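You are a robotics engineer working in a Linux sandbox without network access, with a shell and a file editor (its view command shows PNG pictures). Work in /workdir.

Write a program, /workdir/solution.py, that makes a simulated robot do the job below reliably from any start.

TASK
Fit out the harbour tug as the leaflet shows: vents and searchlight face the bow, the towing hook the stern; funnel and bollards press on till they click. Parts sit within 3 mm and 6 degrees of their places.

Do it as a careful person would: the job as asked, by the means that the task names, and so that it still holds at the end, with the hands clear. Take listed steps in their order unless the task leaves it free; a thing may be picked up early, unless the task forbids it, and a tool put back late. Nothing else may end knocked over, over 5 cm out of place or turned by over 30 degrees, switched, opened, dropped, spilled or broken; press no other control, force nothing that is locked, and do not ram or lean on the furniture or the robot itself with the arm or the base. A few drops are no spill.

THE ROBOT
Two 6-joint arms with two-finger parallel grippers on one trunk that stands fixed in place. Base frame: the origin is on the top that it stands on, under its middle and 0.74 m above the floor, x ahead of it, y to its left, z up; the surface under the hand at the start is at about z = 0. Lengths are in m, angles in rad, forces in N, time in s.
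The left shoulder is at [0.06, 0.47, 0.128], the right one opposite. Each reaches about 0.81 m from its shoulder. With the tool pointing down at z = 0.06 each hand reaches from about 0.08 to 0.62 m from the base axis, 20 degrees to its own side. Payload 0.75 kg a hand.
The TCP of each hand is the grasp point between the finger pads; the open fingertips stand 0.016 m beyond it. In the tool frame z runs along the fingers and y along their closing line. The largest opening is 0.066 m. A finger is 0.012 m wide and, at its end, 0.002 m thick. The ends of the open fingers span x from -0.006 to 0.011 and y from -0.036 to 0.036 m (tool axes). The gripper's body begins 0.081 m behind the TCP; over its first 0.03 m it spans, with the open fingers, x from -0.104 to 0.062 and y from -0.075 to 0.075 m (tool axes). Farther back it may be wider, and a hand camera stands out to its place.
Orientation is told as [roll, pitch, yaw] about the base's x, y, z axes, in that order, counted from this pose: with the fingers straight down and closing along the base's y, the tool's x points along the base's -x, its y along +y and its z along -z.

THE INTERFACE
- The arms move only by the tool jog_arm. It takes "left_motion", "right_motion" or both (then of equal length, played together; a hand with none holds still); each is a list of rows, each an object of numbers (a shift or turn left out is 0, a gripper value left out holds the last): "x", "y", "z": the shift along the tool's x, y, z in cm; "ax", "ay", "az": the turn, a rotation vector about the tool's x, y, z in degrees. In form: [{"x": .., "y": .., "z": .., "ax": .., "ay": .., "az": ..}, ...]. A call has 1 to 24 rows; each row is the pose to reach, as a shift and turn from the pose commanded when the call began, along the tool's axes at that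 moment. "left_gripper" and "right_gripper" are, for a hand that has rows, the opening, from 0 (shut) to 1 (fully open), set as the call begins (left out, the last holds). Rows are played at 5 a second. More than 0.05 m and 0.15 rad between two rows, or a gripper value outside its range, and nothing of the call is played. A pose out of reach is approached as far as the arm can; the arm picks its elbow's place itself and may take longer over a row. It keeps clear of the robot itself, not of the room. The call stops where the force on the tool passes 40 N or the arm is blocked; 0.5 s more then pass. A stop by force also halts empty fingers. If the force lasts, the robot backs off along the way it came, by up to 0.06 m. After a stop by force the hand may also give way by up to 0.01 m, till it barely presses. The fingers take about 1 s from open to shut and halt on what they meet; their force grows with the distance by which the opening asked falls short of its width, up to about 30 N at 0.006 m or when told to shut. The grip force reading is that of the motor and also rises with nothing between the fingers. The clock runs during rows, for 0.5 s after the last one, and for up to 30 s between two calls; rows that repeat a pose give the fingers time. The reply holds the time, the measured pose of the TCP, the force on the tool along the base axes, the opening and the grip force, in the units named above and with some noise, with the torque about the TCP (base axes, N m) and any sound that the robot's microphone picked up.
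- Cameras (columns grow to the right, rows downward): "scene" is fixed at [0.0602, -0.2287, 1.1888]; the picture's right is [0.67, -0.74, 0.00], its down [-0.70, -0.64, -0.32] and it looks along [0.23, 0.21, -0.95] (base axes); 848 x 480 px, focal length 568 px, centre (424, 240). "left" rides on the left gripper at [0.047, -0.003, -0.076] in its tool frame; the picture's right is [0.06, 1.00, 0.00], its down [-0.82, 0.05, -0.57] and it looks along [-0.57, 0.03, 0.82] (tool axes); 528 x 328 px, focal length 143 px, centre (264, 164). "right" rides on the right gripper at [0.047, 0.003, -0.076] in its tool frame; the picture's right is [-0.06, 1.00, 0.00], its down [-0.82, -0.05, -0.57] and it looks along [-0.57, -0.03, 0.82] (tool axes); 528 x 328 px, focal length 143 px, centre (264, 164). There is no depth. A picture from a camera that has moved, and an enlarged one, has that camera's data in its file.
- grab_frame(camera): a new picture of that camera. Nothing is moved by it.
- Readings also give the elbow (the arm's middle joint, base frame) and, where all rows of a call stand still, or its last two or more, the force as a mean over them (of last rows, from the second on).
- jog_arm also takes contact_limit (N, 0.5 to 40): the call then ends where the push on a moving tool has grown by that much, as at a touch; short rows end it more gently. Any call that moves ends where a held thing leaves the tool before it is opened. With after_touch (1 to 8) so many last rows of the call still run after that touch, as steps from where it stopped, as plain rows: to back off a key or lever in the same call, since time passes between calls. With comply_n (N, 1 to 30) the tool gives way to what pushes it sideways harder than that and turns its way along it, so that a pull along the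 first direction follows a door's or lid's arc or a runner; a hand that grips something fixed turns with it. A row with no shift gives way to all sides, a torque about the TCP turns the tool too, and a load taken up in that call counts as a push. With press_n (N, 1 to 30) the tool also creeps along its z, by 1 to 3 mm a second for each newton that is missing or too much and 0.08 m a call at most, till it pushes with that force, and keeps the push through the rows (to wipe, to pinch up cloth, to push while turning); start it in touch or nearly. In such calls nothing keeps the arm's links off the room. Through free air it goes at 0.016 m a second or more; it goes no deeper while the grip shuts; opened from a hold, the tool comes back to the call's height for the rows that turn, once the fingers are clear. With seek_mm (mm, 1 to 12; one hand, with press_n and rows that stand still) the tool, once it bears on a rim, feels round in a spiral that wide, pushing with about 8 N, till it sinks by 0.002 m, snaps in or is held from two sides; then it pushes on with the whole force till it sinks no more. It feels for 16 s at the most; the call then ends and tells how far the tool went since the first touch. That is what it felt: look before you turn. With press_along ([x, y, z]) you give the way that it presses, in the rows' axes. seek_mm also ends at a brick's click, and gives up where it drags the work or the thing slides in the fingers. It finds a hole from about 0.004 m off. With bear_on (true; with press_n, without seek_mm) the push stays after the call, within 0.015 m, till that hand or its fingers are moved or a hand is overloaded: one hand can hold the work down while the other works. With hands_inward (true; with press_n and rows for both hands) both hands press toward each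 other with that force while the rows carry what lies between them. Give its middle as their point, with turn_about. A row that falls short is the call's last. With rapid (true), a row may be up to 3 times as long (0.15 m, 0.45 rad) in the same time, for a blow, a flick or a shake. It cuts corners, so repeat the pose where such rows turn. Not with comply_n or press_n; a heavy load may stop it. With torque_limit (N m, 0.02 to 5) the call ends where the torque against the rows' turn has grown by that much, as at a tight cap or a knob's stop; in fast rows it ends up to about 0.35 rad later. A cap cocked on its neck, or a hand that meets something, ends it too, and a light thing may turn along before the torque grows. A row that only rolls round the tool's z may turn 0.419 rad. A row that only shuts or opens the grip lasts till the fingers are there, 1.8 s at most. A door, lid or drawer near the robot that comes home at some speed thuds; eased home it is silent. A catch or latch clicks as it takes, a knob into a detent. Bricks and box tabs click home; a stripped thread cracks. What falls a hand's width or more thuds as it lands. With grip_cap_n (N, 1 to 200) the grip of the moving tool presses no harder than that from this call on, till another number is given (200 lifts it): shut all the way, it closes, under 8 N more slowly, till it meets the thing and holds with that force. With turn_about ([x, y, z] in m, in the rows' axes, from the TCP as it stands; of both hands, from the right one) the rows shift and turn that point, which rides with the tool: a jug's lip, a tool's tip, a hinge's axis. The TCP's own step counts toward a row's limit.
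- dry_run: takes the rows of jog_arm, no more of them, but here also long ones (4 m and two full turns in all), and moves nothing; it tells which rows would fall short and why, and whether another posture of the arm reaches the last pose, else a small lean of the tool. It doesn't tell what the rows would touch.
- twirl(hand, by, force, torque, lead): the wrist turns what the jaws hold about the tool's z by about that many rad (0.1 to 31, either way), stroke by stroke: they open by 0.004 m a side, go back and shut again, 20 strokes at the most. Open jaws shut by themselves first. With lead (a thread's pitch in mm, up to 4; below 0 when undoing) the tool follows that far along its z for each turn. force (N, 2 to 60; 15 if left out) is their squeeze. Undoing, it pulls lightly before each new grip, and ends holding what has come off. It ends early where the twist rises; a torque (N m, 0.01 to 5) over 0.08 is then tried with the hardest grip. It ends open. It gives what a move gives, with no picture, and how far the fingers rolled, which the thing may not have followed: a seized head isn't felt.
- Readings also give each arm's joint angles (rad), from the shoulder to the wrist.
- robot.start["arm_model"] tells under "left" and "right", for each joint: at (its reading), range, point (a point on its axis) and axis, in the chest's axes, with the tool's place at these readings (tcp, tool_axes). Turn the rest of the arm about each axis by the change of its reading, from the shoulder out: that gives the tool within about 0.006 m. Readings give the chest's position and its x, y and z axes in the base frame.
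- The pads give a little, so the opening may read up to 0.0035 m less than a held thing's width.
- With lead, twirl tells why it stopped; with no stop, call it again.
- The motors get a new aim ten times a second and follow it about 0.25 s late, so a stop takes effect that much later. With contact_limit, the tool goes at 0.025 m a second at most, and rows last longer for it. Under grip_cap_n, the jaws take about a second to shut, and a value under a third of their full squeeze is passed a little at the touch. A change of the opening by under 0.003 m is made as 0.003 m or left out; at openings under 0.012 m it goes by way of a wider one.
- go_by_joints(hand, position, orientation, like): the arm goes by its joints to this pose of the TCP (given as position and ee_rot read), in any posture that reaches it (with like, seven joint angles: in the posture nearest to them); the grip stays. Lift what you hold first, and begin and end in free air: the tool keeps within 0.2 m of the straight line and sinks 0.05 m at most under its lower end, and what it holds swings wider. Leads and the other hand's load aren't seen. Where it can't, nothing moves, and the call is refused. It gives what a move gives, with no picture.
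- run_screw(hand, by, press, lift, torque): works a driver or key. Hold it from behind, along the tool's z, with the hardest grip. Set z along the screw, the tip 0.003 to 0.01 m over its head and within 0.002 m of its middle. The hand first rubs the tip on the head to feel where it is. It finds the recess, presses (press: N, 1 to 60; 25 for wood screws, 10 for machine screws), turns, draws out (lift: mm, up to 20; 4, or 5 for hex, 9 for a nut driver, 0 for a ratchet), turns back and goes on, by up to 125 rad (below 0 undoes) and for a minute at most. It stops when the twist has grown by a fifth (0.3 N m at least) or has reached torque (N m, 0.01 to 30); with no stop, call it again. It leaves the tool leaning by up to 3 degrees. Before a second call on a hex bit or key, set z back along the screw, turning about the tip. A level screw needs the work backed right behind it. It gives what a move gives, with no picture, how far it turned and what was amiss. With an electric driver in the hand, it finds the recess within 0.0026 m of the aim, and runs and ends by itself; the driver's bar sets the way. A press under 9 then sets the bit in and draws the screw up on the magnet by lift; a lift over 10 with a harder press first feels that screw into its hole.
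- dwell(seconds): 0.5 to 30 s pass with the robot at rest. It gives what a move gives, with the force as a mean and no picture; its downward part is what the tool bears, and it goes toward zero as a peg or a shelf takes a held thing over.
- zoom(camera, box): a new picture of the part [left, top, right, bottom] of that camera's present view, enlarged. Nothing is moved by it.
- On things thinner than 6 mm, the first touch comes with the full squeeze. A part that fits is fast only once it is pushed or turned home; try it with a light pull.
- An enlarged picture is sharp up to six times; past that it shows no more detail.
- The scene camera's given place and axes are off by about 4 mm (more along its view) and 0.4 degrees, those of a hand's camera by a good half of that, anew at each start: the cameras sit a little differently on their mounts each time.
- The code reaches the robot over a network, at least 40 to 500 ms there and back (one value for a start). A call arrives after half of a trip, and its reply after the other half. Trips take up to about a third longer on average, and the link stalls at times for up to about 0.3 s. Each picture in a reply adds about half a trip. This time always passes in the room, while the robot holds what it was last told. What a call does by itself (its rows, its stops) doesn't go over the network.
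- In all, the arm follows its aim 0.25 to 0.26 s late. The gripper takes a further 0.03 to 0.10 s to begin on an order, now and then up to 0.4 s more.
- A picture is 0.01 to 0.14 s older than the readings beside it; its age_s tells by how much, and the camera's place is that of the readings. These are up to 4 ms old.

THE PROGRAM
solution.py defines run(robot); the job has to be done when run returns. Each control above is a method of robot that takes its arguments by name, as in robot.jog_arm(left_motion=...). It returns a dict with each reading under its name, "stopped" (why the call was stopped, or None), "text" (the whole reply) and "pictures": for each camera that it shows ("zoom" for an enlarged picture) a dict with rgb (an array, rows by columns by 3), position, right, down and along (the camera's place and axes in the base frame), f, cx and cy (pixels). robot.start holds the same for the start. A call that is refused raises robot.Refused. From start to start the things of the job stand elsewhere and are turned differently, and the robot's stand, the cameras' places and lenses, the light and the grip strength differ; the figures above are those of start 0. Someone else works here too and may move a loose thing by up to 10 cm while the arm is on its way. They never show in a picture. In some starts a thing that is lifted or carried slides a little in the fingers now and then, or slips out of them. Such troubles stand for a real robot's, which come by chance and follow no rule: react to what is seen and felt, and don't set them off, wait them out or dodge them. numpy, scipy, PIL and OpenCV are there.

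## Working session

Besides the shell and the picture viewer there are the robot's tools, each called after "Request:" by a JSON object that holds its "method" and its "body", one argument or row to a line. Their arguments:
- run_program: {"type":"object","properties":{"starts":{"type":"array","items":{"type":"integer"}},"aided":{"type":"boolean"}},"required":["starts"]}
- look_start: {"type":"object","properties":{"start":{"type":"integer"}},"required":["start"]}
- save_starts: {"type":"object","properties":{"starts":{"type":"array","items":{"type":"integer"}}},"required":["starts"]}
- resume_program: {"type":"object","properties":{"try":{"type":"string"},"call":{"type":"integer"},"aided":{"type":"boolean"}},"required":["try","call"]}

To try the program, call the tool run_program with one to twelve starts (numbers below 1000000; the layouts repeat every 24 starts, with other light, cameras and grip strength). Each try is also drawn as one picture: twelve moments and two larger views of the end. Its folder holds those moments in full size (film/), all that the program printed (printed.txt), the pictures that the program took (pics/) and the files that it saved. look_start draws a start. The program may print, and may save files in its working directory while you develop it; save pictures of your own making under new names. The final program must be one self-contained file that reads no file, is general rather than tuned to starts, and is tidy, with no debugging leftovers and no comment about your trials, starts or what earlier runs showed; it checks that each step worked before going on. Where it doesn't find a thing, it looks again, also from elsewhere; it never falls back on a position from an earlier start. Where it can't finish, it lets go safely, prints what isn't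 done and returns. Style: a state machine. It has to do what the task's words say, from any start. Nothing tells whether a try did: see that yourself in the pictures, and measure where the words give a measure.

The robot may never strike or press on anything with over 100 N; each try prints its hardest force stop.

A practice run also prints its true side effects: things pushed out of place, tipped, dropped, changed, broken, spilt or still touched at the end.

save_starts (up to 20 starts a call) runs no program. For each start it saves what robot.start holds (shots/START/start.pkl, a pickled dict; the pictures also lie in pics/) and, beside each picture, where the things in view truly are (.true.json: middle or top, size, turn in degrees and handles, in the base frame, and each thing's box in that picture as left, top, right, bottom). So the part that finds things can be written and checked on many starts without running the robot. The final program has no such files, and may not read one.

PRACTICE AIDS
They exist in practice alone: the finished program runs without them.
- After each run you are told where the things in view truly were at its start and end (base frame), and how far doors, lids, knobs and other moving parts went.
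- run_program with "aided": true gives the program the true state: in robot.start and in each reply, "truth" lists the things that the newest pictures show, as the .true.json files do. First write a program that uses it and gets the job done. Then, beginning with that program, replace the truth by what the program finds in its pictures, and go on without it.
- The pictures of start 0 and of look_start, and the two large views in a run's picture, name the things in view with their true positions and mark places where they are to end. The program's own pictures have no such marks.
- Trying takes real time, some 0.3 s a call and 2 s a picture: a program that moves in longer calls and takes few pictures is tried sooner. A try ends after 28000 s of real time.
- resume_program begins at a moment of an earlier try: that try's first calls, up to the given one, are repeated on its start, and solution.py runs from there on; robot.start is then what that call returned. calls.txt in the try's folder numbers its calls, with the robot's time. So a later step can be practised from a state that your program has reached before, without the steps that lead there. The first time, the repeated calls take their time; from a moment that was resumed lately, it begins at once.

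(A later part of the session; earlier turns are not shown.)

```bash
cd /workdir; cat src/h_moves.py src/k_hand.py src/d_with_kit.py
```

```text
# ---------------------------------------------------------------- getting about and looking

SIGHT = unit([-0.2, 0.0, 1.0])
CLEAR_OF_FINGERS = (np.array([264, 93]), 0.57)


def tool_at(position, yaw, pitch=0.0):
    return frame(position, rot_z(yaw) @ rot_y(pitch) @ DOWNWARD)


def parked(arm):
    return arm.chain.solve(tool_at([0.25, np.sign(arm.chain.base[1, 3]) * 0.5, 0.35], 0))[0]


def effort(start, ends):
    """Roughly the seconds that the way from one posture to others takes."""
    return (np.abs(ends - start) * [2.5, 2.5, 2.0, 1.4, 1.4, 1.4]).max(-1)


def route(site, arm, posture, opening=None):
    room, load = Room(site.solids()), arm.load and (arm.load.model, arm.load.grip)
    for wanted in (0.02, 0.012, 0.006, 0.003):
        path = Router(room, arm, (arm.joints(), posture), max(opening or 0, arm.opening()), load, wanted).route()
        if path is not None:
            return path
    return None


def travel(site, arm, posture, opening=None):
    """Takes an arm through free air to a posture, with the other arm out of its way."""
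    for other in site.rig.arms.values():
        if other is not arm and not np.array_equal(posture, parked(arm)):
            park(site, other)
    path = route(site, arm, posture, opening)
    if path is None:
        raise Trouble("there is no free way")
    stopped = arm.follow(path, opening=opening)
    if stopped:
        raise Trouble(stopped)


def park(site, arm):
    if np.abs(arm.joints() - parked(arm)).max() > 0.2:
        travel(site, arm, parked(arm))


def viewpoints(site, arm, eye, target, spins=np.arange(12) * np.pi / 6):
    """The postures that hold the camera at the eye with the target in view, the nearest first."""
    def basis(sight):
        across = unit(np.cross(sight, [1, 0.01, 0]))
        return np.c_[np.cross(across, sight), across, sight]
    axes = basis(unit(target - eye)) @ spin(2, spins) @ basis(SIGHT).T
    postures, slack = arm.chain.solve(frames(eye - axes @ arm.lens()[:3, 3], axes))
    postures = postures[slack > 0.02]
    if len(postures):
        postures = postures[Room(site.solids()).along(arm, postures, FULL_OPENING, None, 0.02) > 0.015]
    return postures[np.argsort(effort(arm.joints(), postures))]


def calibrate(site, arm):
    """Looks at the hull in several postures, which shows how the arm's readings are off."""
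    site.learn_from_fingers(site.rig.zoom(arm.side, np.array([264, 160]), 0.45))
    end = np.sign(apply(inverse(site.hull()), arm.chain.base[:3, 3])[0])
    for along, twist, pitch, distance in ((0.15, 0, 0, 0.22), (0.1, 2.2, 0.3, 0.19), (0.05, 0.6, -0.3, 0.21),
                                          (0.12, -1.8, 0.2, 0.18)):
        target = apply(site.hull(), [end * along, 0, DECK * MM])
        tool = tool_at(target, heading(target - arm.chain.base[:3, 3]) + end * twist, pitch)
        posture, slack = arm.chain.solve(tool @ frame(-arm.lens()[:3, 3] - distance * SIGHT))
        if slack > 0:
            travel(site, arm, posture)
            site.learn_from_hull(site.rig.zoom(arm.side, *CLEAR_OF_FINGERS))

# ---------------------------------------------------------------- handling a part


def in_tool(grip, shift, turn):
    """The covariance of a held part's pose from deviations (mm, degrees) along and about the axes at the pads."""
    carry = adjoint(inverse(grip) @ PAD)
    return carry @ spread(shift, turn) @ carry.T


def go(arm, target, pace=0.02, **options):
    stopped = arm.slide(target, pace, **options)
    if stopped:
        raise Trouble(stopped)


def ease_to(arm, target, within, tries):
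    """Takes the tool straight to a pose, and corrects what it misses by along the base's axes."""
    for _ in range(tries):
        go(arm, target, 0.012)
        if (np.abs(arm.pose()[:3, 3] - target[:3, 3]) < np.array(within) * MM).all():
            break


def go_above(site, access, shift, opening=None):
    travel(site, access.arm, access.arm.chain.solve(shifted(access.tool, shift))[0], opening)


def back_off(site, arm):
    """Takes a hand that was stopped into free air by the roomiest way."""
    here, room, choices = arm.pose(), Room(site.solids()), []
    for way in (UP, unit(UP - here[:3, 2]), -here[:3, 2]):
        if arm.straight(here, shifted(here, 0.05 * way)) is not None:
            tools = frames(here[:3, 3] + np.outer([0.01, 0.02, 0.035, 0.05], way), here[:3, :3])
            choices.append((room.for_hand(tools, arm.opening()).sum(), way))
    if choices:
        arm.slide(shifted(here, 0.05 * max(choices, key=lambda choice: choice[0])[1]))
    arm.take_up()


def holds(arm, width):
    return abs(arm.opening() - width + 0.5 * MM) < max(4 * MM, 0.12 * width) and arm.opening() > 2.5 * MM


def grasp(access, thing, width):
    """Closes the fingers on a part; tells whether they hold it."""
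    arm = access.arm
    if abs(arm.opening() - access.opening) > 1.5 * MM:
        arm.set_fingers(access.opening)
    go(arm, shifted(access.tool, 0.012 * unit(access.empty)))
    ease_to(arm, access.tool, (1.5, 1.5, 1.2), 3)
    missed = to_twist(inverse(access.tool @ PAD) @ arm.pose() @ PAD) * [1, 0, 1, 0, 1, 0]
    arm.set_fingers(0.0)
    thing.grip = PAD @ inverse(from_twist(missed)) @ inverse(PAD) @ access.grip
    return holds(arm, width)


def study_grip(site, arm):
    """Finds in a picture how the part sits in the fingers; gives the fit, or None if it can't be made out."""
    thing = arm.load
    shot = site.rig.shoot(arm.side, apply(arm.pose() @ thing.grip, thing.model.box), 0.012)
    search, T, best = Search(site, shot, [thing]), shot.tool() @ thing.grip, None
    for doubt in (((0.7, 0.4, 0.7), (1.0, 1.5, 1.0)), ((3.0, 0.6, 3.0), (2.0, 9.0, 2.0)), ((5.0, 1.0, 5.0), (6.0, 20.0, 6.0))):
        if not best or best.support < 0.55 or doubt[0][0] < 4:
            fit = search.judge(thing.kind, locate(thing.model, search.view, T, in_tool(thing.grip, *doubt), 3.0, 3000))
            best = fit if not best or fit.score > 1.12 * best.score + 3 else best
    if best.support < 0.42:
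        return None
    thing.grip = inverse(shot.tool()) @ best.pose
    return best


def study_ground(site, arm, slot):
    """Where pictures show the hull or the part to be that bears a slot."""
    hull = site.learn_from_hull(site.rig.zoom(arm.side, np.array([264, 110]), 0.67))
    if not slot.bearer:
        return site.hull() if hull is None else hull
    bearer = slot.bearer.thing
    fit = Search(site, site.rig.shoot(arm.side, bearer.corners(), 0.008), [bearer]).confirm(bearer.kind, bearer.pose, bearer.cov)
    return fit.pose if fit.support > 0.5 else bearer.pose


def study_stud(site, arm, slot, ground):
    """Corrects the pose of what bears a slot by a close look at its stud."""
    shot = site.rig.shoot(arm.side, apply(ground, slot.stud.box), 0.012)
    view = site.view(shot, [slot.bearer.thing if slot.bearer else HULL])
    fit = refine(slot.stud, [view], ground, spread([0.6, 0.6, 0.05], [0.01, 0.01, 0.01]), (10, 6, 4), 3.0)
    return fit.pose if fit.support > 0.5 and fit.count > 25 else ground


def bear_down(arm, target, force, pace=0.01, rest=0):
    """Lowers the tool toward a pose and pushes down with a force; tells how far above the pose it stays."""
    path = arm.straight(arm.pose(), target)
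    if path is None:
        raise Trouble("the way leaves the arm's reach")
    stopped = arm.follow(np.r_[path, path[-1:]], pace, push=-force * UP, rest=rest)
    if stopped:
        raise Trouble(stopped)
    return arm.pose()[2, 3] - target[2, 3]


def stop_pushing(arm):
    go(arm, arm.pose(), push=0 * UP)


def press_home(arm, forces):
    """Pushes straight down, harder each time, till a click is heard; tells whether one was."""
    rig, here, clicks = arm.rig, arm.pose(), arm.rig.clicks
    for force in forces:
        bear_down(arm, frame([*here[:2, 3], arm.pose()[2, 3] - 0.5 * MM], here[:3, :3]), force, 0.012, 2)
        if rig.clicks > clicks or arm.pushes_down() > 32:
            break
    stop_pushing(arm)
    return rig.clicks > clicks


def rise_over(seat, pose, model):
    """How far the highest corner of a part's underside stands above its seat."""
    return apply(inverse(seat) @ pose, model.box[::2])[:, 2].max()


class Hunch:
    """Where, beside the place that the pictures gave, a seat may truly lie."""

    STEP, CATCH = 0.25 * MM, 1.1 * MM

    def __init__(self):
        self.offsets = np.stack(np.meshgrid(*[np.arange(-20, 21) * self.STEP] * 2, [0.0], indexing="ij"), -1)[:, :, 0]
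        squares = (self.offsets ** 2).sum(-1)
        self.odds = np.exp(-0.5 * squares / (0.8 * MM) ** 2) + 0.04 * np.exp(-0.5 * squares / (2 * MM) ** 2)

    def best(self):
        return self.offsets.reshape(-1, 3)[cv2.GaussianBlur(self.odds, (0, 0), 0.7 * self.CATCH / self.STEP).argmax()]

    def rule_out(self, offset):
        self.odds *= 1 - 0.85 / (1 + (np.linalg.norm((self.offsets - offset)[..., :2], axis=-1) / self.CATCH) ** 6)


def try_seat(site, arm, seat, hunch, force):
    """Lowers the held part once where its seat most likely is; tells whether it went all the way down."""
    thing, entry = arm.load, arm.load.kind.entry
    tool = shifted(seat, hunch.best()) @ inverse(thing.grip)
    ease_to(arm, shifted(tool, (entry + 3.5 * MM) * UP), (0.6, 0.6, 1.5), 3)
    left = bear_down(arm, shifted(tool, max(0.3 * entry, entry - 6 * MM) * UP), 2.5)
    offset, sank = (arm.pose() @ thing.grip - seat)[:3, 3], left < min(0.7 * entry, 6 * MM) - 2.6 * MM
    if sank:
        here = arm.pose()
        bear_down(arm, frame([*here[:2, 3], tool[2, 3]], here[:3, :3]), force)
        study_grip(site, arm)
        if rise_over(seat, arm.pose() @ thing.grip, thing.model) < min(0.45 * entry, 3.5 * MM):
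            return True
    hunch.rule_out(offset)
    here = arm.pose()
    go(arm, shifted(here, (entry + 4 * MM - apply(inverse(seat) @ here @ thing.grip, thing.model.box)[:, 2].min()) * UP))
    return False


def misplacement(kind, seat, pose):
    """How far and by what angle a part is from its seat, allowing for its equal turns."""
    shift = np.linalg.norm(apply(seat, kind.model.centre) - apply(pose, kind.model.centre))
    if kind.turns == ROUND:
        return shift, np.arccos(min(seat[:3, 2] @ pose[:3, 2], 1))
    return shift, min(gap(seat @ equal, pose)[1] for equal in kind.equals)


def study_seated(site, shot, thing, seat):
    """Fits a part at its seat and about it; gives the better fit, and whether that has the part in its place."""
    search, kind = Search(site, shot, [thing]), thing.kind
    best = None
    for pose, doubt in ((seat, (0.5, 0.3, 0.5, 2.0)), (shifted(seat, 0.4 * kind.entry * UP), (1.5, 0.4 * kind.entry / MM, 4.0, 4.0))):
        fit = search.judge(kind, locate(kind.model, search.view, pose, level_doubt(pose, *doubt) + shot.wobble(pose), 3.0, 2500))
        best = fit if not best or fit.score > 1.1 * best.score + 2 else best
    shift, turn = misplacement(kind, seat, best.pose)
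    return best, best.support > 0.5 and shift < 2.4 * MM and turn < 5 * DEG

# ---------------------------------------------------------------- the parts' kinds and places

# Each colour as the logarithms of red and of blue over green and of its brightness, all against the table's grey.
COLOURS = {"black": (0.03, -0.02, -1.15), "blue": (-0.4, 0.47, -0.36), "brass": (0.3, -0.7, -0.55),
           "brown": (0.45, -0.3, -0.7), "cream": (0.02, -0.11, 0.36), "fir": (-0.39, -0.31, -0.88),
           "green": (-0.5, -0.56, -0.58), "lead": (0.0, 0.02, -0.4), "maroon": (0.6, -0.1, -1.2),
           "ochre": (0.26, -0.51, -0.12), "pale": (0.01, -0.01, 0.16), "pine": (0.19, -0.35, -0.02),
           "red": (1.05, -0.08, -0.68), "rope": (0.1, -0.21, 0.02), "rust": (0.7, -0.44, -0.7),
           "steel": (0.03, -0.03, -0.29), "white": (0.01, -0.03, 0.33), "wood": (0.32, -0.38, -0.22),
           "yellow": (0.14, -1.05, -0.04)}
ROUND = 24
FINGERTIP, PAD_MIDDLE = 16.3, 3.4


def pinch(axis, width, places, cost=0.0, depth=4.0):
    """Places where the fingers can close along an axis, reaching past each by depth."""
    return [(np.array(place, float), np.eye(3)[axis] if np.isscalar(axis) else axis, width, cost, depth) for place in places]


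def faces(length, width, heights, cost=0.0, x=0.0):
    """Pinches on the four sides of a block, at their middles and towards their ends."""
    pinches = []
    for axis, across, along in ((1, width, length), (0, length, width)):
        steps = [0.0] if along < 30 else np.linspace(7 - along / 2, along / 2 - 7, 3 if along < 60 else 5)
        for step in steps if across < 60 else ():
            pinches += pinch(axis, across, [[x + step * axis, step * (1 - axis), z] for z in heights], cost + abs(step) / 20)
    return pinches


def shaft(diameter, heights, cost=0.0, depth=4.0, x=0.0):
    """Pinches all round an upright cylinder."""
    return [one for a in np.arange(ROUND // 2) * 2 * np.pi / ROUND
            for one in pinch(rot_z(a)[:, 0], diameter, [[x, 0, z] for z in heights], cost, depth)]


class Kind:
    """One kind of part: turns counts its equal turns about z, and it sinks by entry (mm) into its seat."""

    def __init__(self, name, model, turns, pinches, entry=8.0, clicks=False, face=None):
        self.name, self.model, self.turns, self.entry, self.clicks, self.face = name, model, turns, entry * MM, clicks, face
        self.equals = frames(np.zeros(3), spin(2, np.arange(turns) * 2 * np.pi / turns))
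        grasps, widths, costs = [], [], []
        for place, axis, width, cost, depth in pinches:
            for side in (axis, -axis):
                ahead = -UP if abs(side[2]) < 0.5 else np.eye(3)[0]
                axes = np.c_[np.cross(side, ahead), side, ahead] @ spin(1, np.arange(48) * np.pi / 24)
                grasps.append(frames((place - axes @ [PAD_MIDDLE, 0, FINGERTIP - depth]) * MM, axes))
                widths.append(np.full(48, width * MM))
                costs.append(np.full(48, cost))
        self.grasps, self.widths, self.costs = map(np.concatenate, (grasps, widths, costs))
        self.families = self.find_families()
        self.rests = self.find_rests()
        self.usual = [rest for rest in self.rests if abs(rest[2, 2] - (not clicks)) < 0.1][:1]

    def find_families(self):
        """Numbers the grasps so that those which differ by an equal turn have the same number."""
        keys = [(grasps[:, :3] * [1, 1, 1, 50]).reshape(-1, 12) for grasps in (self.grasps, self.equals[-1] @ self.grasps)]
        distance, after = cKDTree(keys[0]).query(keys[1])
        families = np.arange(len(self.grasps))
        after = np.where(distance < 1e-3, after, families)
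        for _ in range(self.turns):
            families = np.minimum(families, families[after])
        return families

    def find_rests(self):
        """The poses in which the part can lie on a level, with its middle over the origin, the steadiest first."""
        points = np.concatenate([s.corners + s.radius * np.sign(s.corners - s.corners.mean(0)) for s in self.model.solids])
        points = points - self.model.points.mean(0)
        ups = -ConvexHull(points).equations[:, :3]
        found = []
        for up in ups[np.unique(ups.round(3), axis=0, return_index=True)[1]]:
            R = Rotation.align_vectors([UP], [up])[0].as_matrix()
            laid = points @ R.T
            foot = cv2.convexHull(np.float32(laid[laid[:, 2] < laid[:, 2].min() + 0.05 * MM, :2] / MM))
            found.append((cv2.pointPolygonTest(foot, (0, 0), True) * MM / -laid[:, 2].min(), R))
        rests = []
        for steadiness, R in sorted(found, key=lambda entry: -entry[0]):
            if steadiness > 0.08 and all((self.equals[:, :3, :3] @ R[2] @ rest[2, :3]).max() < 0.95 for rest in rests):
                lowest = min((s.corners @ R[2]).min() - s.radius for s in self.model.solids)
                rests.append(frame([*-(R @ self.model.centre)[:2], -lowest], R))
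        return rests


class Slot:
    """A part's place (mm) on the hull, or on the part in another slot, and the leaflet's step that fills it."""

    def __init__(self, step, kind, place, bearer=None):
        self.step, self.kind, self.place, self.bearer = step, kind, frame(np.array(place) * MM), bearer
        self.thing, self.clicked, self.tries = None, not kind.clicks, 0
        studs = [solid for solid in (bearer.kind.model if bearer else HULL).solids
                 if np.linalg.norm((solid.corners.mean(0) - self.place[:3, 3]) * [1, 1, 0.1]) < MM and solid.colour in ("brass", "wood")]
        self.stud = Model(studs) if studs else None


def kit_slots():
    """The leaflet's steps; every part's x is to point to the bow."""
    motor = Kind("drive motor", drive_motor(), 2, pinch(1, 21, [[x, 0, 17.4] for x in (0, -9, 9)], depth=3.5)
                 + pinch(0, 30, [[0, 0, 19]], 1.0), entry=4)
    ballast = Kind("ballast weight", ballast_weight(), 2, faces(34, 26, (12, 16)) + pinch(2, 22, [[0, 0, 11]], 1.0), entry=4)
    battery = Kind("battery pack", battery_pack(), 2, faces(35, 19, (13, 18)) + pinch(2, 25.5, [[0, 0, 13]], 1.0), entry=4)
    receiver = Kind("radio receiver", radio_receiver(), 2, faces(28, 22, (11, 15)) + pinch(2, 21, [[0, 0, 10.5]], 1.0), entry=4)
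    casing = Kind("engine casing", engine_casing(), 1, faces(92, 58, (24, 29)) + shaft(14, [41], 4.0, 3.5, 20)
                  + pinch(2, 36, [[x, 0, 18] for x in (0, 38, -38)], 3.0), entry=14)
    house = Kind("deckhouse", deckhouse(), 1, faces(92, 58, (26, 34)) + faces(24, 28, [46], 3.0, 16)
                 + pinch(2, 42, [[x, y, 21] for x in (-8, 38) for y in (-20, 20)], 3.0), entry=14)
    bitt = Kind("bollard", bollard(), ROUND, shaft(12, [10], depth=3.0) + pinch(2, 22, [[0, 0, 11]], 1.0, 3.0), clicks=True, face=-UP)
    winch = Kind("anchor winch", anchor_winch(), 2, pinch(1, 28, [[0, 0, 19.5]]) + faces(22, 32, [6.5], 0.8))
    boat = Kind("lifeboat", lifeboat(), 2, pinch(1, 25.3, [[0, 0, 20.5]]) + pinch(0, 36, [[0, 0, 5.5]], 2.0)
                + pinch(2, 26, [[0, 0, 13]], 3.0))
    post = Kind("towing post", towing_post(), 1, pinch(1, 14, [[0, 0, z] for z in (13, 20)]) + pinch(0, 14, [[0, 0, 8]], 1.0)
                + pinch(2, 27.3, [[0, 0, 13.6]], 3.0))
    vent = Kind("cowl vent", cowl_vent(), 1, faces(13, 13, [7.5]) + shaft(9.4, [19], 1.0), face=np.eye(3)[0])
    stack = Kind("funnel", funnel(), ROUND, shaft(32, [34, 46], depth=6.0), entry=10, clicks=True, face=-UP)
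    bridge = Kind("wheelhouse", wheelhouse(), 2, faces(44, 46, (17, 25)) + faces(24, 28, [37.5], 4.0))
    roof = Kind("wheelhouse roof", wheelhouse_roof(), 2, faces(50, 54, [6]) + faces(6, 6, [16], 4.0)
                + pinch(2, 11, [[x, y, 5.5] for x, y in ((18, 0), (-18, 0), (0, 20), (0, -20))], 3.0), entry=5)
    lamp = Kind("searchlight", searchlight(), 1, pinch(1, 15, [[0, 0, 19.5]]) + pinch(0, 15.7, [[0, 0, 19.5]], 0.3)
                + faces(13, 13, [7], 0.3), face=np.eye(3)[0])
    pole = Kind("mast", mast(), 2, shaft(6.8, [56]) + shaft(6.5, [70], 0.3) + shaft(6.3, [84], 1.0) + faces(18, 18, [9]))
    slots = [Slot(2, kind, [x, 0, BAY_FLOOR]) for kind, x in ((motor, -71.5), (ballast, -29.5), (battery, 29.5), (receiver, 71.5))]
    aft, fore = Slot(3, casing, [-50.5, 0, BAY_FLOOR]), Slot(3, house, [50.5, 0, BAY_FLOOR])
    slots += [aft, fore] + [Slot(4, bitt, [x, side * y, DECK]) for x, y in ((-157, 37), (130, 40)) for side in (1, -1)]
    slots += [Slot(5, kind, [x, 0, DECK]) for kind, x in ((winch, 163), (boat, -167), (post, -111))]
    slots += [Slot(6, vent, [-24, y, 36], aft) for y in (18, -18)] + [Slot(6, stack, [20, 0, 36], aft)]
    cabin = Slot(7, bridge, [16, 0, 42], fore)
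    top = Slot(8, roof, [0, 0, 34], cabin)
    return slots + [cabin, top, Slot(9, lamp, [0, 0, 11], top), Slot(9, pole, [118, 0, DECK])]
```

Request:
{"method": "run_program", "body": {
  "starts": [0,3,4]
}}

```text
start 0: the program ran to its end; ended at 1081 s after 967 calls; force stops 0; side effects: tugboat bollard is still touched; picture: runs/022_start0/film.png
truly, at the start (base frame, m): ballast weight middle [0.018, 0.192, 0.011], turned -165.0 degrees; drive motor middle [0.306, 0.299, 0.014], turned -124.0 degrees; battery pack middle [0.329, -0.242, 0.013], turned 24.0 degrees; radio receiver middle [0.201, 0.097, 0.011], turned -62.0 degrees; engine casing middle [0.361, 0.419, 0.023], turned 109.0 degrees; cowl vent middle [0.075, 0.16, 0.021], turned -115.0 degrees; cowl vent middle [0.468, 0.276, 0.021], turned -164.0 degrees; deckhouse middle [0.553, -0.135, 0.025], turned -80.0 degrees; wheelhouse middle [0.54, -0.328, 0.02], turned -83.0 degrees; wheelhouse roof middle [0.331, -0.337, 0.01], turned 64.0 degrees; tug searchlight middle [0.018, -0.122, 0.013], turned -95.0 degrees; mast middle [0.463, 0.027, 0.065], turned 172.0 degrees; anchor winch middle [0.205, -0.11, 0.015], turned 132.0 degrees; towing post middle [0.526, 0.216, 0.014], turned -101.0 degrees; lifeboat middle [0.524, 0.418, 0.013], turned -30.0 degrees; funnel middle [0.169, 0.249, 0.016], turned 69.0 degrees
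truly, at the end (base frame, m): engine casing middle [0.369, 0.109, 0.087], turned -90.0 degrees; cowl vent middle [0.075, 0.16, 0.021], turned -115.0 degrees; cowl vent middle [0.468, 0.276, 0.021], turned -164.0 degrees; deckhouse middle [0.369, 0.007, 0.089], turned -90.0 degrees; wheelhouse middle [0.54, -0.328, 0.02], turned -83.0 degrees; wheelhouse roof middle [0.331, -0.337, 0.01], turned 64.0 degrees; tug searchlight middle [0.018, -0.122, 0.013], turned -95.0 degrees; mast middle [0.463, 0.027, 0.065], turned 172.0 degrees; anchor winch middle [0.205, -0.11, 0.015], turned 132.0 degrees; towing post middle [0.526, 0.216, 0.014], turned -101.0 degrees; lifeboat middle [0.524, 0.418, 0.013], turned -30.0 degrees; funnel middle [0.169, 0.249, 0.016], turned 69.0 degrees; deck bollard middle [0.242, -0.497, 0.343], turned 30.0 degrees; deck bollard middle [0.407, 0.215, 0.089], turned -171.0 degrees; deck bollard middle [0.41, -0.072, 0.089], turned -146.0 degrees
not fitted: bollard, bollard, bollard, anchor winch, lifeboat, towing post, cowl vent, cowl vent, funnel, wheelhouse, wheelhouse roof, searchlight, mast
125s look_about drive motor; 180s #129 seated False ballast weight sup0.83 n223 tint0.59 sh1.00 s88; 182s #131 seated False ballast weight sup0.92 n166 tint0.74 sh1.00 s76; 391s click False bollard insert; 395s #176 seated False bollard sup0.73 n224 tint0.32 sh1.00 s50 [-1. -; 397s #178 seated False bollard sup0.84 n118 tint0.50 sh1.00 s39 [ 0.2 ; 400s look_about bollard; 1074s give_up bollard
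fitted 7 time 1080.8 real 1144 cpu 133

start 3: the program ran to its end; ended at 636 s after 462 calls; force stops 0; side effects: none; picture: runs/022_start3/film.png
truly, at the start (base frame, m): ballast weight middle [0.126, -0.041, 0.011], turned 2.0 degrees; drive motor middle [0.334, 0.391, 0.014], turned -112.0 degrees; battery pack middle [0.254, -0.283, 0.013], turned -47.0 degrees; radio receiver middle [0.207, 0.166, 0.011], turned -1.0 degrees; engine casing middle [0.133, 0.069, 0.023], turned 71.0 degrees; cowl vent middle [0.271, 0.173, 0.021], turned 54.0 degrees; cowl vent middle [0.39, 0.397, 0.021], turned -38.0 degrees; deckhouse middle [0.567, -0.317, 0.025], turned 107.0 degrees; wheelhouse middle [0.124, -0.124, 0.02], turned 12.0 degrees; wheelhouse roof middle [0.254, -0.036, 0.01], turned 88.0 degrees; tug searchlight middle [0.491, -0.192, 0.013], turned -92.0 degrees; mast middle [0.365, -0.206, 0.065], turned -151.0 degrees; anchor winch middle [0.504, -0.14, 0.015], turned 140.0 degrees; towing post middle [0.27, 0.126, 0.014], turned -21.0 degrees; lifeboat middle [0.09, 0.341, 0.013], turned 33.0 degrees; funnel middle [0.477, 0.124, 0.016], turned 153.0 degrees
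truly, at the end (base frame, m): ballast weight middle [0.37, 0.088, 0.075], turned -90.0 degrees; radio receiver middle [0.37, -0.013, 0.075], turned 90.0 degrees; engine casing middle [0.369, 0.109, 0.087], turned -90.0 degrees; cowl vent middle [0.271, 0.173, 0.021], turned 54.0 degrees; cowl vent middle [0.39, 0.397, 0.021], turned -38.0 degrees; deckhouse middle [0.369, 0.007, 0.089], turned -90.0 degrees; wheelhouse middle [0.124, -0.124, 0.02], turned 12.0 degrees; wheelhouse roof middle [0.254, -0.036, 0.01], turned 88.0 degrees; tug searchlight middle [0.491, -0.192, 0.013], turned -92.0 degrees; mast middle [0.365, -0.206, 0.065], turned -151.0 degrees; anchor winch middle [0.37, -0.105, 0.093], turned 90.0 degrees; towing post middle [0.27, 0.126, 0.014], turned -21.0 degrees; lifeboat middle [0.09, 0.341, 0.013], turned 33.0 degrees; funnel middle [0.477, 0.124, 0.016], turned 153.0 degrees; deck bollard middle [0.407, 0.215, 0.089], turned -177.0 degrees; deck bollard middle [0.333, 0.215, 0.089], turned 79.0 degrees
not fitted: lifeboat, towing post, cowl vent, cowl vent, funnel, wheelhouse, wheelhouse roof, searchlight, mast
282s TROUBLE pick bollard the arm fell short; 296s TROUBLE pick bollard the arm fell short; 423s look_about bollard; 560s TROUBLE pick lifeboat the arm fell short; 568s TROUBLE approach lifeboat the arm fell short; 576s TROUBLE approach lifeboat the arm fell short; 584s TROUBLE approach lifeboat the arm fell short; 594s TROUBLE pick lifeboat the arm fell short; 604s TROUBLE pick lifeboat the arm fell short; 614s TROUBLE pick lifeboat the arm fell short; 618s TROUBLE approach lifeboat the arm fel
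fitted 11 time 635.6 real 606 cpu 85

start 4: the program ran to its end; ended at 943 s after 860 calls; force stops 1, the hardest at 48 N; side effects: none; picture: runs/022_start4/film.png
truly, at the start (base frame, m): ballast weight middle [0.394, 0.202, 0.011], turned 71.0 degrees; drive motor middle [0.277, 0.121, 0.014], turned -36.0 degrees; battery pack middle [0.467, -0.208, 0.013], turned 88.0 degrees; radio receiver middle [0.094, -0.175, 0.011], turned -145.0 degrees; engine casing middle [0.073, 0.104, 0.023], turned 171.0 degrees; cowl vent middle [0.445, 0.191, 0.021], turned 67.0 degrees; deckhouse middle [0.121, -0.029, 0.025], turned -27.0 degrees; wheelhouse middle [0.435, -0.307, 0.02], turned -98.0 degrees; wheelhouse roof middle [0.582, -0.312, 0.01], turned 170.0 degrees; tug searchlight middle [0.421, -0.412, 0.013], turned -96.0 degrees; mast middle [0.336, -0.325, 0.065], turned 173.0 degrees; anchor winch middle [0.235, -0.12, 0.015], turned -180.0 degrees; towing post middle [0.193, 0.183, 0.014], turned 68.0 degrees; lifeboat middle [0.272, 0.333, 0.013], turned 82.0 degrees; funnel middle [0.467, 0.263, 0.016], turned 43.0 degrees; deck bollard middle [0.07, 0.224, 0.008], turned 112.0 degrees
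truly, at the end (base frame, m): engine casing middle [0.369, 0.009, 0.087], turned -90.0 degrees; cowl vent middle [0.387, 0.033, 0.121], turned -90.0 degrees; cowl vent middle [0.351, 0.033, 0.121], turned -90.0 degrees; deckhouse middle [0.37, -0.092, 0.089], turned -90.0 degrees; wheelhouse middle [0.435, -0.307, 0.02], turned -98.0 degrees; mast middle [0.336, -0.325, 0.065], turned 173.0 degrees; anchor winch middle [0.37, -0.205, 0.093], turned -90.0 degrees; towing post middle [0.37, 0.074, 0.092], turned -89.0 degrees; lifeboat middle [0.37, 0.125, 0.091], turned -90.0 degrees; funnel middle [0.467, 0.263, 0.016], turned 43.0 degrees; deck bollard middle [0.333, 0.115, 0.089], turned 30.0 degrees; deck bollard middle [0.41, -0.172, 0.089], turned 172.0 degrees; deck bollard middle [0.407, 0.115, 0.089], turned -142.0 degrees; deck bollard middle [0.33, -0.172, 0.089], turned -3.0 degrees
solution.py:2726: RuntimeWarning: invalid value encountered in arccos
  def acc(m,a): return f"{np.arccos(-a.tool[2,2])/DEG:.0f}d o{(a.opening-m.width)*1000:.0f} c{a.cost:.1f}{' side' if len(a.loaded)>1 else ''}" if a else '-'
not fitted: funnel, wheelhouse, wheelhouse roof, searchlight, mast
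254s grasp False deckhouse w 0.0 of 58.0; 258s look_about deckhouse; 307s grasp False bollard w 22.4 of 12.0; 310s look_about bollard; 443s click False bollard insert; 876s look_about funnel; 879s look_about funnel; 881s look_about funnel; 895s look_about funnel; 898s look_about funnel; 912s look_about funnel; 915s look_about funnel; 918s look_about funnel; 933s look_about funnel; 936s look_about funnel; 936s give_up funnel
fitted 15 time 942.8 real 983 cpu 116
```

```bash
cd /workdir; grep -v "      move" runs/022_start0/log.txt | grep -v " found " | sed -n '1,260p' | cut -c1-170
```

```text
   0.0 wake @0
   7.4 find_hull @4
  11.2    #4 hull surprise [ 0.  -1.2 -2.4  4.4 -1.  -0.8] rest [-0.  -0.6  0.   0.  -0.1  0. ]
  15.5    #5 hull surprise [-2.8 -1.6 -0.6 -0.7 -0.4 -0.1] rest [-0.1 -0.2 -0.3 -0.1  0.   0. ]
  18.8    #6 hull surprise [ 0.  -0.9 -0.1  0.  -0.2  0.1] rest [ 0.1 -0.4 -0.1 -0.  -0.   0. ]
  23.4    #7 hull surprise [ 0.4 -0.6 -0.1  0.  -0.1 -0.1] rest [ 0.1 -0.2 -0.1 -0.  -0.  -0. ]
  29.9    #9 hull surprise [-6.7 -1.2  1.4  1.6  2.7  3.6] rest [-0.1  1.2 -0.5  0.1 -0.1  0. ]
  34.2    #10 hull surprise [ 2.   0.9 -1.4  0.2  0.6 -0.2] rest [ 0.1  0.4 -0.2  0.1 -0.   0.1]
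  37.4    #11 hull surprise [ 0.2  0.7 -0.4  0.1 -0.1  0.1] rest [ 0.1  0.3 -0.2  0.1 -0.   0.1]
  41.9    #12 hull surprise [ 0.3  0.4 -0.3  0.2 -0.2 -0.2] rest [ 0.1  0.3 -0.2  0.  -0.  -0.1]
  45.3 survey @26
  45.3 inspect @48
  64.3 inspect @59
  71.3 inspect @69
  77.0 inspect @79
  84.7 inspect @86
  88.9 inspect @92
  98.1 inspect @99
 104.1 inspect @114
 114.8 inspect @118
 117.6 inspect @121
 117.6 choose @121
 117.6 approach @121 drive motor left w21 [15d o14 c0.3 sk0|15d o14 c0.3] seat [309. 297.  14.]
 124.7    #96 confirm drive motor sup0.00 n255 tint0.76 sh1.00 s-133 [-0.1 -0.  -0.   0.  -0.   0.1]
 124.7 look_about @124
 124.7 EVENT look_about drive motor
 124.7 survey @129
 129.0 inspect @144
 137.4 inspect @147
 137.4 choose @147
 137.4 approach @147 drive motor left w21 [0d o14 c0.0 sk0|0d o14 c0.0] seat [393. 301.  14.]
 140.3    #118 confirm drive motor sup0.67 n308 tint0.43 sh1.00 s118 [-0.2  0.2  0.1  0.1 -0.   0.2]
 140.3 pick @149
 145.6    grasp True drive motor w 19.6 of 21.0
 146.6 carry @154
 149.1 align @155
 149.1    #119 grip sup0.70 n340 tint0.21 sh0.98 s64 [ 0.2 -0.  -1.7 -0.6  0.1 -0.1] w 19.6
 149.1    #120 hull surprise [-0.3 -0.   0.7 -0.  -0.1  0. ] rest [-0.1  0.   0.2  0.  -0.   0. ]
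 149.1 insert @157
 151.6    bear 2.5 left -1.3 at [-0.1  0.2 -0.1  0.2  0.2  0.2]
 153.1    bear 9.0 left -0.3 at [-0.2  0.1 -0.3  0.2  0.3  0.4]
 153.1    #121 grip sup0.70 n307 tint0.41 sh0.98 s85 [ 0.1  0.  -0.3 -0.2 -0.3 -0. ] w 19.6
 153.1    TRY drive motor True 1 [-0.1  0.2  0.  -0.1  0.1  0.4] rise 0.1 lean 1
 157.0 verify @164
 157.0    #122 hull surprise [ 0.1 -0.3 -0.2  0.  -0.   0. ] rest [ 0.1 -0.2 -0.1 -0.  -0.   0. ]
 157.0    #123 seated True drive motor sup0.78 n416 tint0.39 sh1.00 s129 [-0.5  0.1  0.5 -0.6  0.3  0.3]
 157.0 choose @166
 157.0 approach @166 ballast weight left w26 [0d o14 c0.0 sk0|0d o14 c0.0] seat [ 20. 190.  10.]
 161.3    #124 confirm ballast weight sup0.90 n150 tint0.89 sh1.00 s113 [ 0.8  0.6 -0.  -0.1  0.2 -0.5]
 161.3 pick @168
 166.3    grasp True ballast weight w 25.5 of 26.0
 167.3 carry @173
 170.6 align @174
 170.6    #125 grip sup0.88 n186 tint0.12 sh1.00 s51 [ 0.1  0.2 -0.6  0.2 -0.4 -0.2] w 25.5
 170.6    #126 hull surprise [-0.   0.4 -0.2 -0.  -0.1 -0.1] rest [ 0.   0.2 -0.1 -0.  -0.  -0.1]
 170.6 insert @176
 175.1    bear 2.5 left -1.8 at [-0.6  0.6 -0.6  0.3  0.4  0.1]
 176.5    bear 7.0 left -0.6 at [-0.6  0.6 -0.6  0.5  0.4  0.1]
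 176.5    #127 grip sup0.85 n144 tint0.14 sh1.00 s38 [-0.1 -0.4  0.1 -0.3 -1.1 -0.1] w 25.5
 176.5    TRY ballast weight True 1 [-0.4  1.  -0.8  1.6  0.7  0.1] rise -0.1 lean 1
 180.4 verify @185
 180.4    #128 hull surprise [ 0.  -0.2 -0.4 -0.  -0.  -0. ] rest [ 0.  -0.2 -0.3 -0.  -0.  -0. ]
 180.4 EVENT    #129 seated False ballast weight sup0.83 n223 tint0.59 sh1.00 s88 [ 1.  -1.6  2.1 -3.4 -1.4 -0. ]
 180.4 verify @187
 182.1    #130 hull surprise [ 0.3  0.1  0.2  0.1 -0.1  0.1] rest [ 0.2  0.1  0.2  0.1 -0.1  0. ]
 182.1 EVENT    #131 seated False ballast weight sup0.92 n166 tint0.74 sh1.00 s76 [ 0.6  1.5  3.3 -0.   0.8 -0.1]
 182.1 choose @190
 182.1 approach @190 ballast weight left w26 [1d o14 c0.0 sk0|0d o14 c0.0] seat [373.  86.  78.]
 183.8    #132 confirm ballast weight sup0.78 n152 tint0.56 sh1.00 s80 [-0.5 -4.  -1.2 -3.4 -1.9 -0. ]
 183.8 pick @192
 189.0    grasp True ballast weight w 25.5 of 26.0
 190.2 carry @197
 191.1 align @198
 191.1    #133 grip sup0.82 n182 tint0.17 sh1.00 s48 [-1.6  0.2  1.3 -0.7 -3.5 -0.2] w 25.5
 191.1    #134 hull surprise [-0.1  0.1 -0.1 -0.1 -0.  -0. ] rest [-0.   0.  -0.1 -0.1 -0.  -0. ]
 191.1 insert @200
 195.3    bear 2.5 left -1.7 at [-0.6  0.9 -0.5  0.4  0.2  0.1]
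 196.7    bear 9.0 left -0.5 at [-0.7  0.9 -0.5  0.5  0.2  0.1]
 196.7    #135 grip sup0.86 n144 tint0.12 sh1.00 s38 [-0.3 -0.3  0.3 -0.6 -0.8 -0.2] w 25.5
 196.7    TRY ballast weight True 1 [-0.6  1.4 -0.8  1.4  0.9  0.3] rise -0.2 lean 3
 200.6 verify @209
 200.6    #136 hull surprise [-0.1 -0.2 -0.3 -0.   0.  -0. ] rest [-0.1 -0.2 -0.2 -0.   0.  -0. ]
 200.6    #137 seated True ballast weight sup0.82 n225 tint0.56 sh1.00 s92 [ 0.5 -1.5  1.4 -3.2 -0.4  0. ]
 200.6 choose @211
 200.6 approach @211 battery pack right w19 [16d o14 c0.3 sk0|15d o14 c0.3] seat [ 331. -244.   13.]
 211.2    #138 confirm battery pack sup0.87 n88 tint0.91 sh1.00 s82 [-0.3 -1.3  0.9  0.  -0.   0.6]
 211.2 pick @215
 216.0    grasp True battery pack w 17.8 of 19.0
 217.0 carry @220
 227.3 align @223
 227.3    #139 grip sup0.84 n146 tint0.49 sh1.00 s62 [-1.2  0.   0.7  0.1 -0.7  0.3] w 17.8
 227.3    #140 hull surprise [-0.2  0.1  1.   0.1  0.  -0. ] rest [-0.1  0.   0.3  0.   0.  -0. ]
 227.3 insert @225
 232.2    bear 2.5 left -2.8 at [-0.4 -0.7 -1.6  0.   0.1 -0. ]
 233.6    bear 7.0 left -1.4 at [-0.7 -0.8 -1.4 -0.1 -0.1 -0.1]
 233.6    #141 grip sup0.86 n127 tint0.47 sh1.00 s54 [-0.1  0.   0.2  0.1 -0.1  0. ] w 17.8
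 233.6    TRY battery pack True 1 [-0.8 -0.9 -1.6 -0.2  0.1 -0.1] rise -1.6 lean 15
 237.5 verify @234
 237.5    #142 hull surprise [-0.1 -0.  -0.6 -0.   0.1 -0.1] rest [-0.1 -0.  -0.4 -0.   0.  -0.1]
 237.5    #143 seated True battery pack sup0.84 n130 tint0.86 sh1.00 s77 [-0.4 -0.1 -0.1 -0.   0.   0.5]
 237.5 choose @236
 237.5 approach @236 radio receiver right w22 [7d o14 c0.1 sk0|8d o14 c0.1] seat [204.  94.  11.]
 240.0    #144 confirm radio receiver sup0.77 n137 tint0.90 sh1.00 s101 [-1.  -0.1 -0.2 -0.1  0.   0. ]
 240.0 pick @238
 245.0    grasp True radio receiver w 20.8 of 22.0
 246.2 carry @243
 248.7 align @244
 248.7    #145 grip sup0.80 n208 tint0.44 sh1.00 s65 [ 0.3  0.2 -1.2 -0.1  0.2 -0.2] w 20.8
 248.7    #146 hull surprise [-0.2 -0.2  0.3  0.   0.  -0. ] rest [-0.2 -0.1  0.2  0.   0.  -0. ]
 248.7 insert @246
 252.8    bear 2.5 left -2.4 at [-0.1 -0.5 -1.2 -0.1  0.1 -0. ]
 254.5    bear 7.0 left -0.7 at [-0.2 -0.5 -0.7 -0.4  0.   0.1]
 254.5    #147 grip sup0.85 n229 tint0.60 sh1.00 s92 [ 0.3  0.  -0.6  0.5 -0.2  0.5] w 20.8
 254.5    TRY radio receiver True 1 [-0.3 -0.3 -0.1 -0.6  0.6 -0.3] rise 0.1 lean 7
 258.4 verify @255
 258.4    #148 hull surprise [-0.   0.1 -0.3  0.   0.  -0. ] rest [-0.   0.1 -0.2  0.   0.  -0. ]
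 258.4    #149 seated True radio receiver sup0.86 n249 tint0.90 sh1.00 s132 [-0.3  0.1  0.2  1.4 -0.  -0. ]
 258.4 choose @257
 258.4 approach @257 engine casing left w58 [0d o8 c0.0 sk0|0d o8 c0.0] seat [363. 415.  24.]
 267.4    #150 confirm engine casing sup0.84 n305 tint0.88 sh1.00 s495 [-0.8  0.9 -0.4 -0.   0.1  0.1]
 267.4 pick @260
 273.0    grasp True engine casing w 56.9 of 58.0
 274.0 carry @265
 281.2 align @267
 281.2    #151 grip sup0.68 n372 tint0.69 sh1.00 s329 [-0.1  0.1  3.7 -0.1  0.  -0.2] w 56.9
 281.2    #152 hull surprise [-0.   0.1  0.9 -0.  -0.   0. ] rest [ 0.   0.   0.7 -0.  -0.   0. ]
 281.2 insert @269
 284.7    bear 2.5 left 4.8 at [ 1.  -1.4 12.7 -0.4 -0.1  0.1]
 285.7    TRY engine casing False 1 [ 0.  -2.7 20.9 -0.6 -0.2  0.1] rise 21.5 lean 1
 285.7    #153 grip sup0.66 n381 tint0.69 sh1.00 s313 [ 0.1 -0.2 -0.1  0.6  0.3  0.2] w 56.9
 285.7 insert @274
 288.0    bear 2.5 left -5.4 at [-0.6 -0.1  2.6  0.2  0.3 -0.1]
 289.1    bear 7.0 left -0.3 at [-0.6  0.4 -0.3  0.2  0.3 -0.1]
 289.1    #154 grip sup0.66 n334 tint0.69 sh1.00 s279 [-0.2  0.2  0.2 -0.5 -0.6 -0.1] w 56.9
 289.1    TRY engine casing True 2 [-0.1 -0.1 -0.5 -0.4 -0.2 -0. ] rise -0.1 lean 0
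 293.2 verify @281
 293.2    #155 hull surprise [ 0.2 -0.2 -0.3 -0.1 -0.  -0. ] rest [ 0.1 -0.2 -0.2 -0.1 -0.  -0. ]
 293.2    #156 seated True engine casing sup0.73 n353 tint0.86 sh1.00 s375 [-0.9  0.6  0.9  0.2  0.  -0.1]
 293.2 choose @283
 293.2 approach @283 deckhouse right w58 [22d o8 c0.6 sk0|23d o8 c0.5] seat [ 555. -139.   26.]
 300.7    #157 confirm deckhouse sup0.91 n360 tint0.88 sh1.00 s659 [ 0.6  0.7 -1.8  0.1  0.2  0.1]
 300.7 pick @286
 307.4    grasp True deckhouse w 57.1 of 58.0
 308.4 carry @292
 311.9 align @293
 311.9    #158 grip sup0.82 n459 tint0.67 sh1.00 s485 [-0.2  0.1  0.6  0.3  0.2  0.3] w 57.1
 311.9    #159 hull surprise [-0.4 -0.1 -0.3 -0.1  0.1 -0. ] rest [-0.3 -0.  -0.2 -0.1  0.1 -0. ]
 311.9 insert @295
 316.9    bear 2.5 left -4.6 at [-0.2 -0.7  3.3 -0.1  0.2 -0.1]
 318.1    bear 7.0 left -0.1 at [-0.4 -0.5 -0.1  0.1  0.3 -0. ]
 318.1    #160 grip sup0.84 n465 tint0.65 sh1.00 s506 [ 0.1  0.1 -0.1 -0.3  0.3 -0.1] w 57.1
 318.1    TRY deckhouse True 1 [-0.1 -0.3  0.1  0.4  0.  -0.1] rise 0.4 lean 22
 322.0 verify @304
 322.0    #161 hull surprise [ 0.1  0.1  0.1  0.1 -0.  -0. ] rest [ 0.1  0.   0.1  0.  -0.  -0. ]
 322.0    #162 seated True deckhouse sup0.91 n453 tint0.89 sh1.00 s611 [-0.5 -0.4  0.2  0.3  0.  -0.1]
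 322.0 choose @306
 322.0 approach @306 bollard left w12 [46d o15 c2.8 sk0|45d o15 c2.1] seat [182.  46.   7.]
 331.0    #163 confirm bollard sup0.68 n120 tint0.58 sh1.00 s56 [ 0.2  0.8 -0.3  0.1  0.3 -0.1]
 331.0 pick @309
 336.3    grasp True bollard w 13.3 of 12.0
 337.5 carry @314
 344.0 align @316
 344.0    #164 grip sup0.66 n171 tint0.63 sh0.90 s44 [-0.1  0.2 -0.5 -0.6  0.6 -0.6] w 13.2
 344.0    #165 hull surprise [-0.1  0.1 -0.   0.   0.  -0.1] rest [ 0.  0. -0.  0.  0. -0.]
 344.0    #166 stud [0. 0.]
 344.0 insert @319
 347.8    bear 2.5 left -1.3 at [ 0.3  0.   1.1 -0.1 -0.2 -0.1]
 348.9    TEXT heard: snap
 348.9    bear 7.0 left -0.6 at [ 0.8 -0.1 -0.5 -0.2 -0.4 -0.2]
 348.9    #167 grip sup0.68 n148 tint0.55 sh0.90 s35 [ 0.5 -0.1 -0.9  0.3 -0.7  0.1] w 13.3
 348.9    TRY bollard True 1 [ 0.4 -0.1  0.5 -0.1  0.4 -0.1] rise 0.6 lean 45
 353.0 verify @327
 353.0    #168 hull surprise [ 0.1 -0.2 -0.2 -0.1 -0.  -0. ] rest [ 0.  -0.1 -0.2 -0.  -0.  -0. ]
 353.0    #169 seated True bollard sup0.65 n175 tint0.31 sh0.98 s27 [-0.   0.1  0.3  0.  -0.1  0.2]
 353.0 choose @329
 353.0 approach @329 bollard right w12 [38d o15 c3.2 sk0|53d o10 c3.4] seat [ 155. -153.    8.]
 367.4    #170 confirm bollard sup0.74 n137 tint0.57 sh1.00 s67 [-0.4  0.7  0.9 -0.3 -0.   0.7]
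 367.4 pick @333
 372.8    grasp True bollard w 13.3 of 12.0
 373.9 carry @338
 379.0 align @339
 379.0    #171 grip sup0.68 n178 tint0.46 sh0.91 s40 [ 0.9  0.4 -1.2 -0.9  0.3 -1.1] w 13.3
 379.0    #172 hull surprise [-0.3  0.3  0.1  0.   0.   0.1] rest [-0.1  0.1  0.   0.   0.   0. ]
 379.0    #173 stud [-0.2 -0.2]
 379.0 insert @342
 383.5    bear 2.5 left -1.2 at [ 0.8  0.5  1.3  0.1 -0.2  0.1]
 384.8    bear 5.0 left 0.7 at [ 1.2  0.6  0.8 -0.1 -0.6  0.4]
 384.8    #174 grip sup0.64 n192 tint0.33 sh0.93 s31 [ 0.1  0.1 -1.5 -0.2 -7.2 -0.1] w 13.3
 384.8    TRY bollard True 1 [-1.2 -0.2  1.9 -2.2  6.3  0.5] rise 3.0 lean 53
 387.0    bear 12 left -0.8 at [-1.1 -0.3  0.6 -2.   6.1  0.4]
 389.6    bear 18 left 0.1 at [-1.  -0.2  0.1 -2.3  6.3  0.5]
 390.9 EVENT    click False bollard insert
 394.6 verify @354
 394.6    #175 hull surprise [-0.4  0.1 -0.2 -0.   0.   0.1] rest [-0.2  0.1 -0.1 -0.   0.   0. ]
 394.6 EVENT    #176 seated False bollard sup0.73 n224 tint0.32 sh1.00 s50 [-1.  -0.2  3.7  0.5 -1.   1.8]
 394.6 verify @356
 397.4    #177 hull surprise [ 0.2 -0.   0.1  0.  -0.  -0.1] rest [ 0.1 -0.   0.1  0.  -0.  -0.1]
 397.4 EVENT    #178 seated False bollard sup0.84 n118 tint0.50 sh1.00 s39 [ 0.2 -0.3  4.8 -1.2  0.5  0.2]
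 397.4 choose @359
 397.4 approach @359 bollard right w12 [1d o14 c0.1 sk0|0d o14 c0.1] seat [413. -75.  94.]
 400.4    #179 confirm bollard sup0.84 n123 tint0.06 sh1.00 s16 [-0.8  0.2 -2.4  2.1  1.1 -0. ]
 400.4 look_about @361
 400.4 EVENT look_about bollard
 400.4 survey @365
 407.2 inspect @375
 415.9 inspect @381
 421.7 inspect @387
 432.7 inspect @395
 439.2 inspect @400
 446.7 inspect @409
 454.9 inspect @412
 458.2 inspect @418
 467.2 inspect @422
 473.1 inspect @428
 476.4 inspect @434
 479.4 inspect @440
 484.5 inspect @444
 489.0 inspect @451
 499.7 inspect @456
 508.1 inspect @464
 518.0 inspect @469
 520.9 inspect @477
 524.2 inspect @482
 528.1 inspect @484
 539.8 inspect @489
 542.9 inspect @495
 549.0 inspect @501
 553.4 inspect @505
 557.1 inspect @510
 561.7 inspect @515
 568.8 inspect @520
 572.5 inspect @524
 580.0 inspect @531
 584.5 inspect @538
 590.5 inspect @542
 594.7 inspect @544
 601.4 inspect @553
 612.3 inspect @558
 614.6 inspect @564
 625.2 inspect @572
 629.9 inspect @580
 634.8 inspect @585
 641.0 inspect @590
 646.5 inspect @599
 653.9 inspect @605
 658.7 inspect @609
 665.2 inspect @612
 670.7 inspect @621
 676.6 inspect @629
 682.4 inspect @637
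 686.7 inspect @645
 692.5 inspect @649
 698.6 inspect @656
 705.3 inspect @661
 708.8 inspect @665
 714.2 inspect @674
 719.2 inspect @677
 726.0 inspect @681
 729.9 inspect @685
 732.5 inspect @691
```

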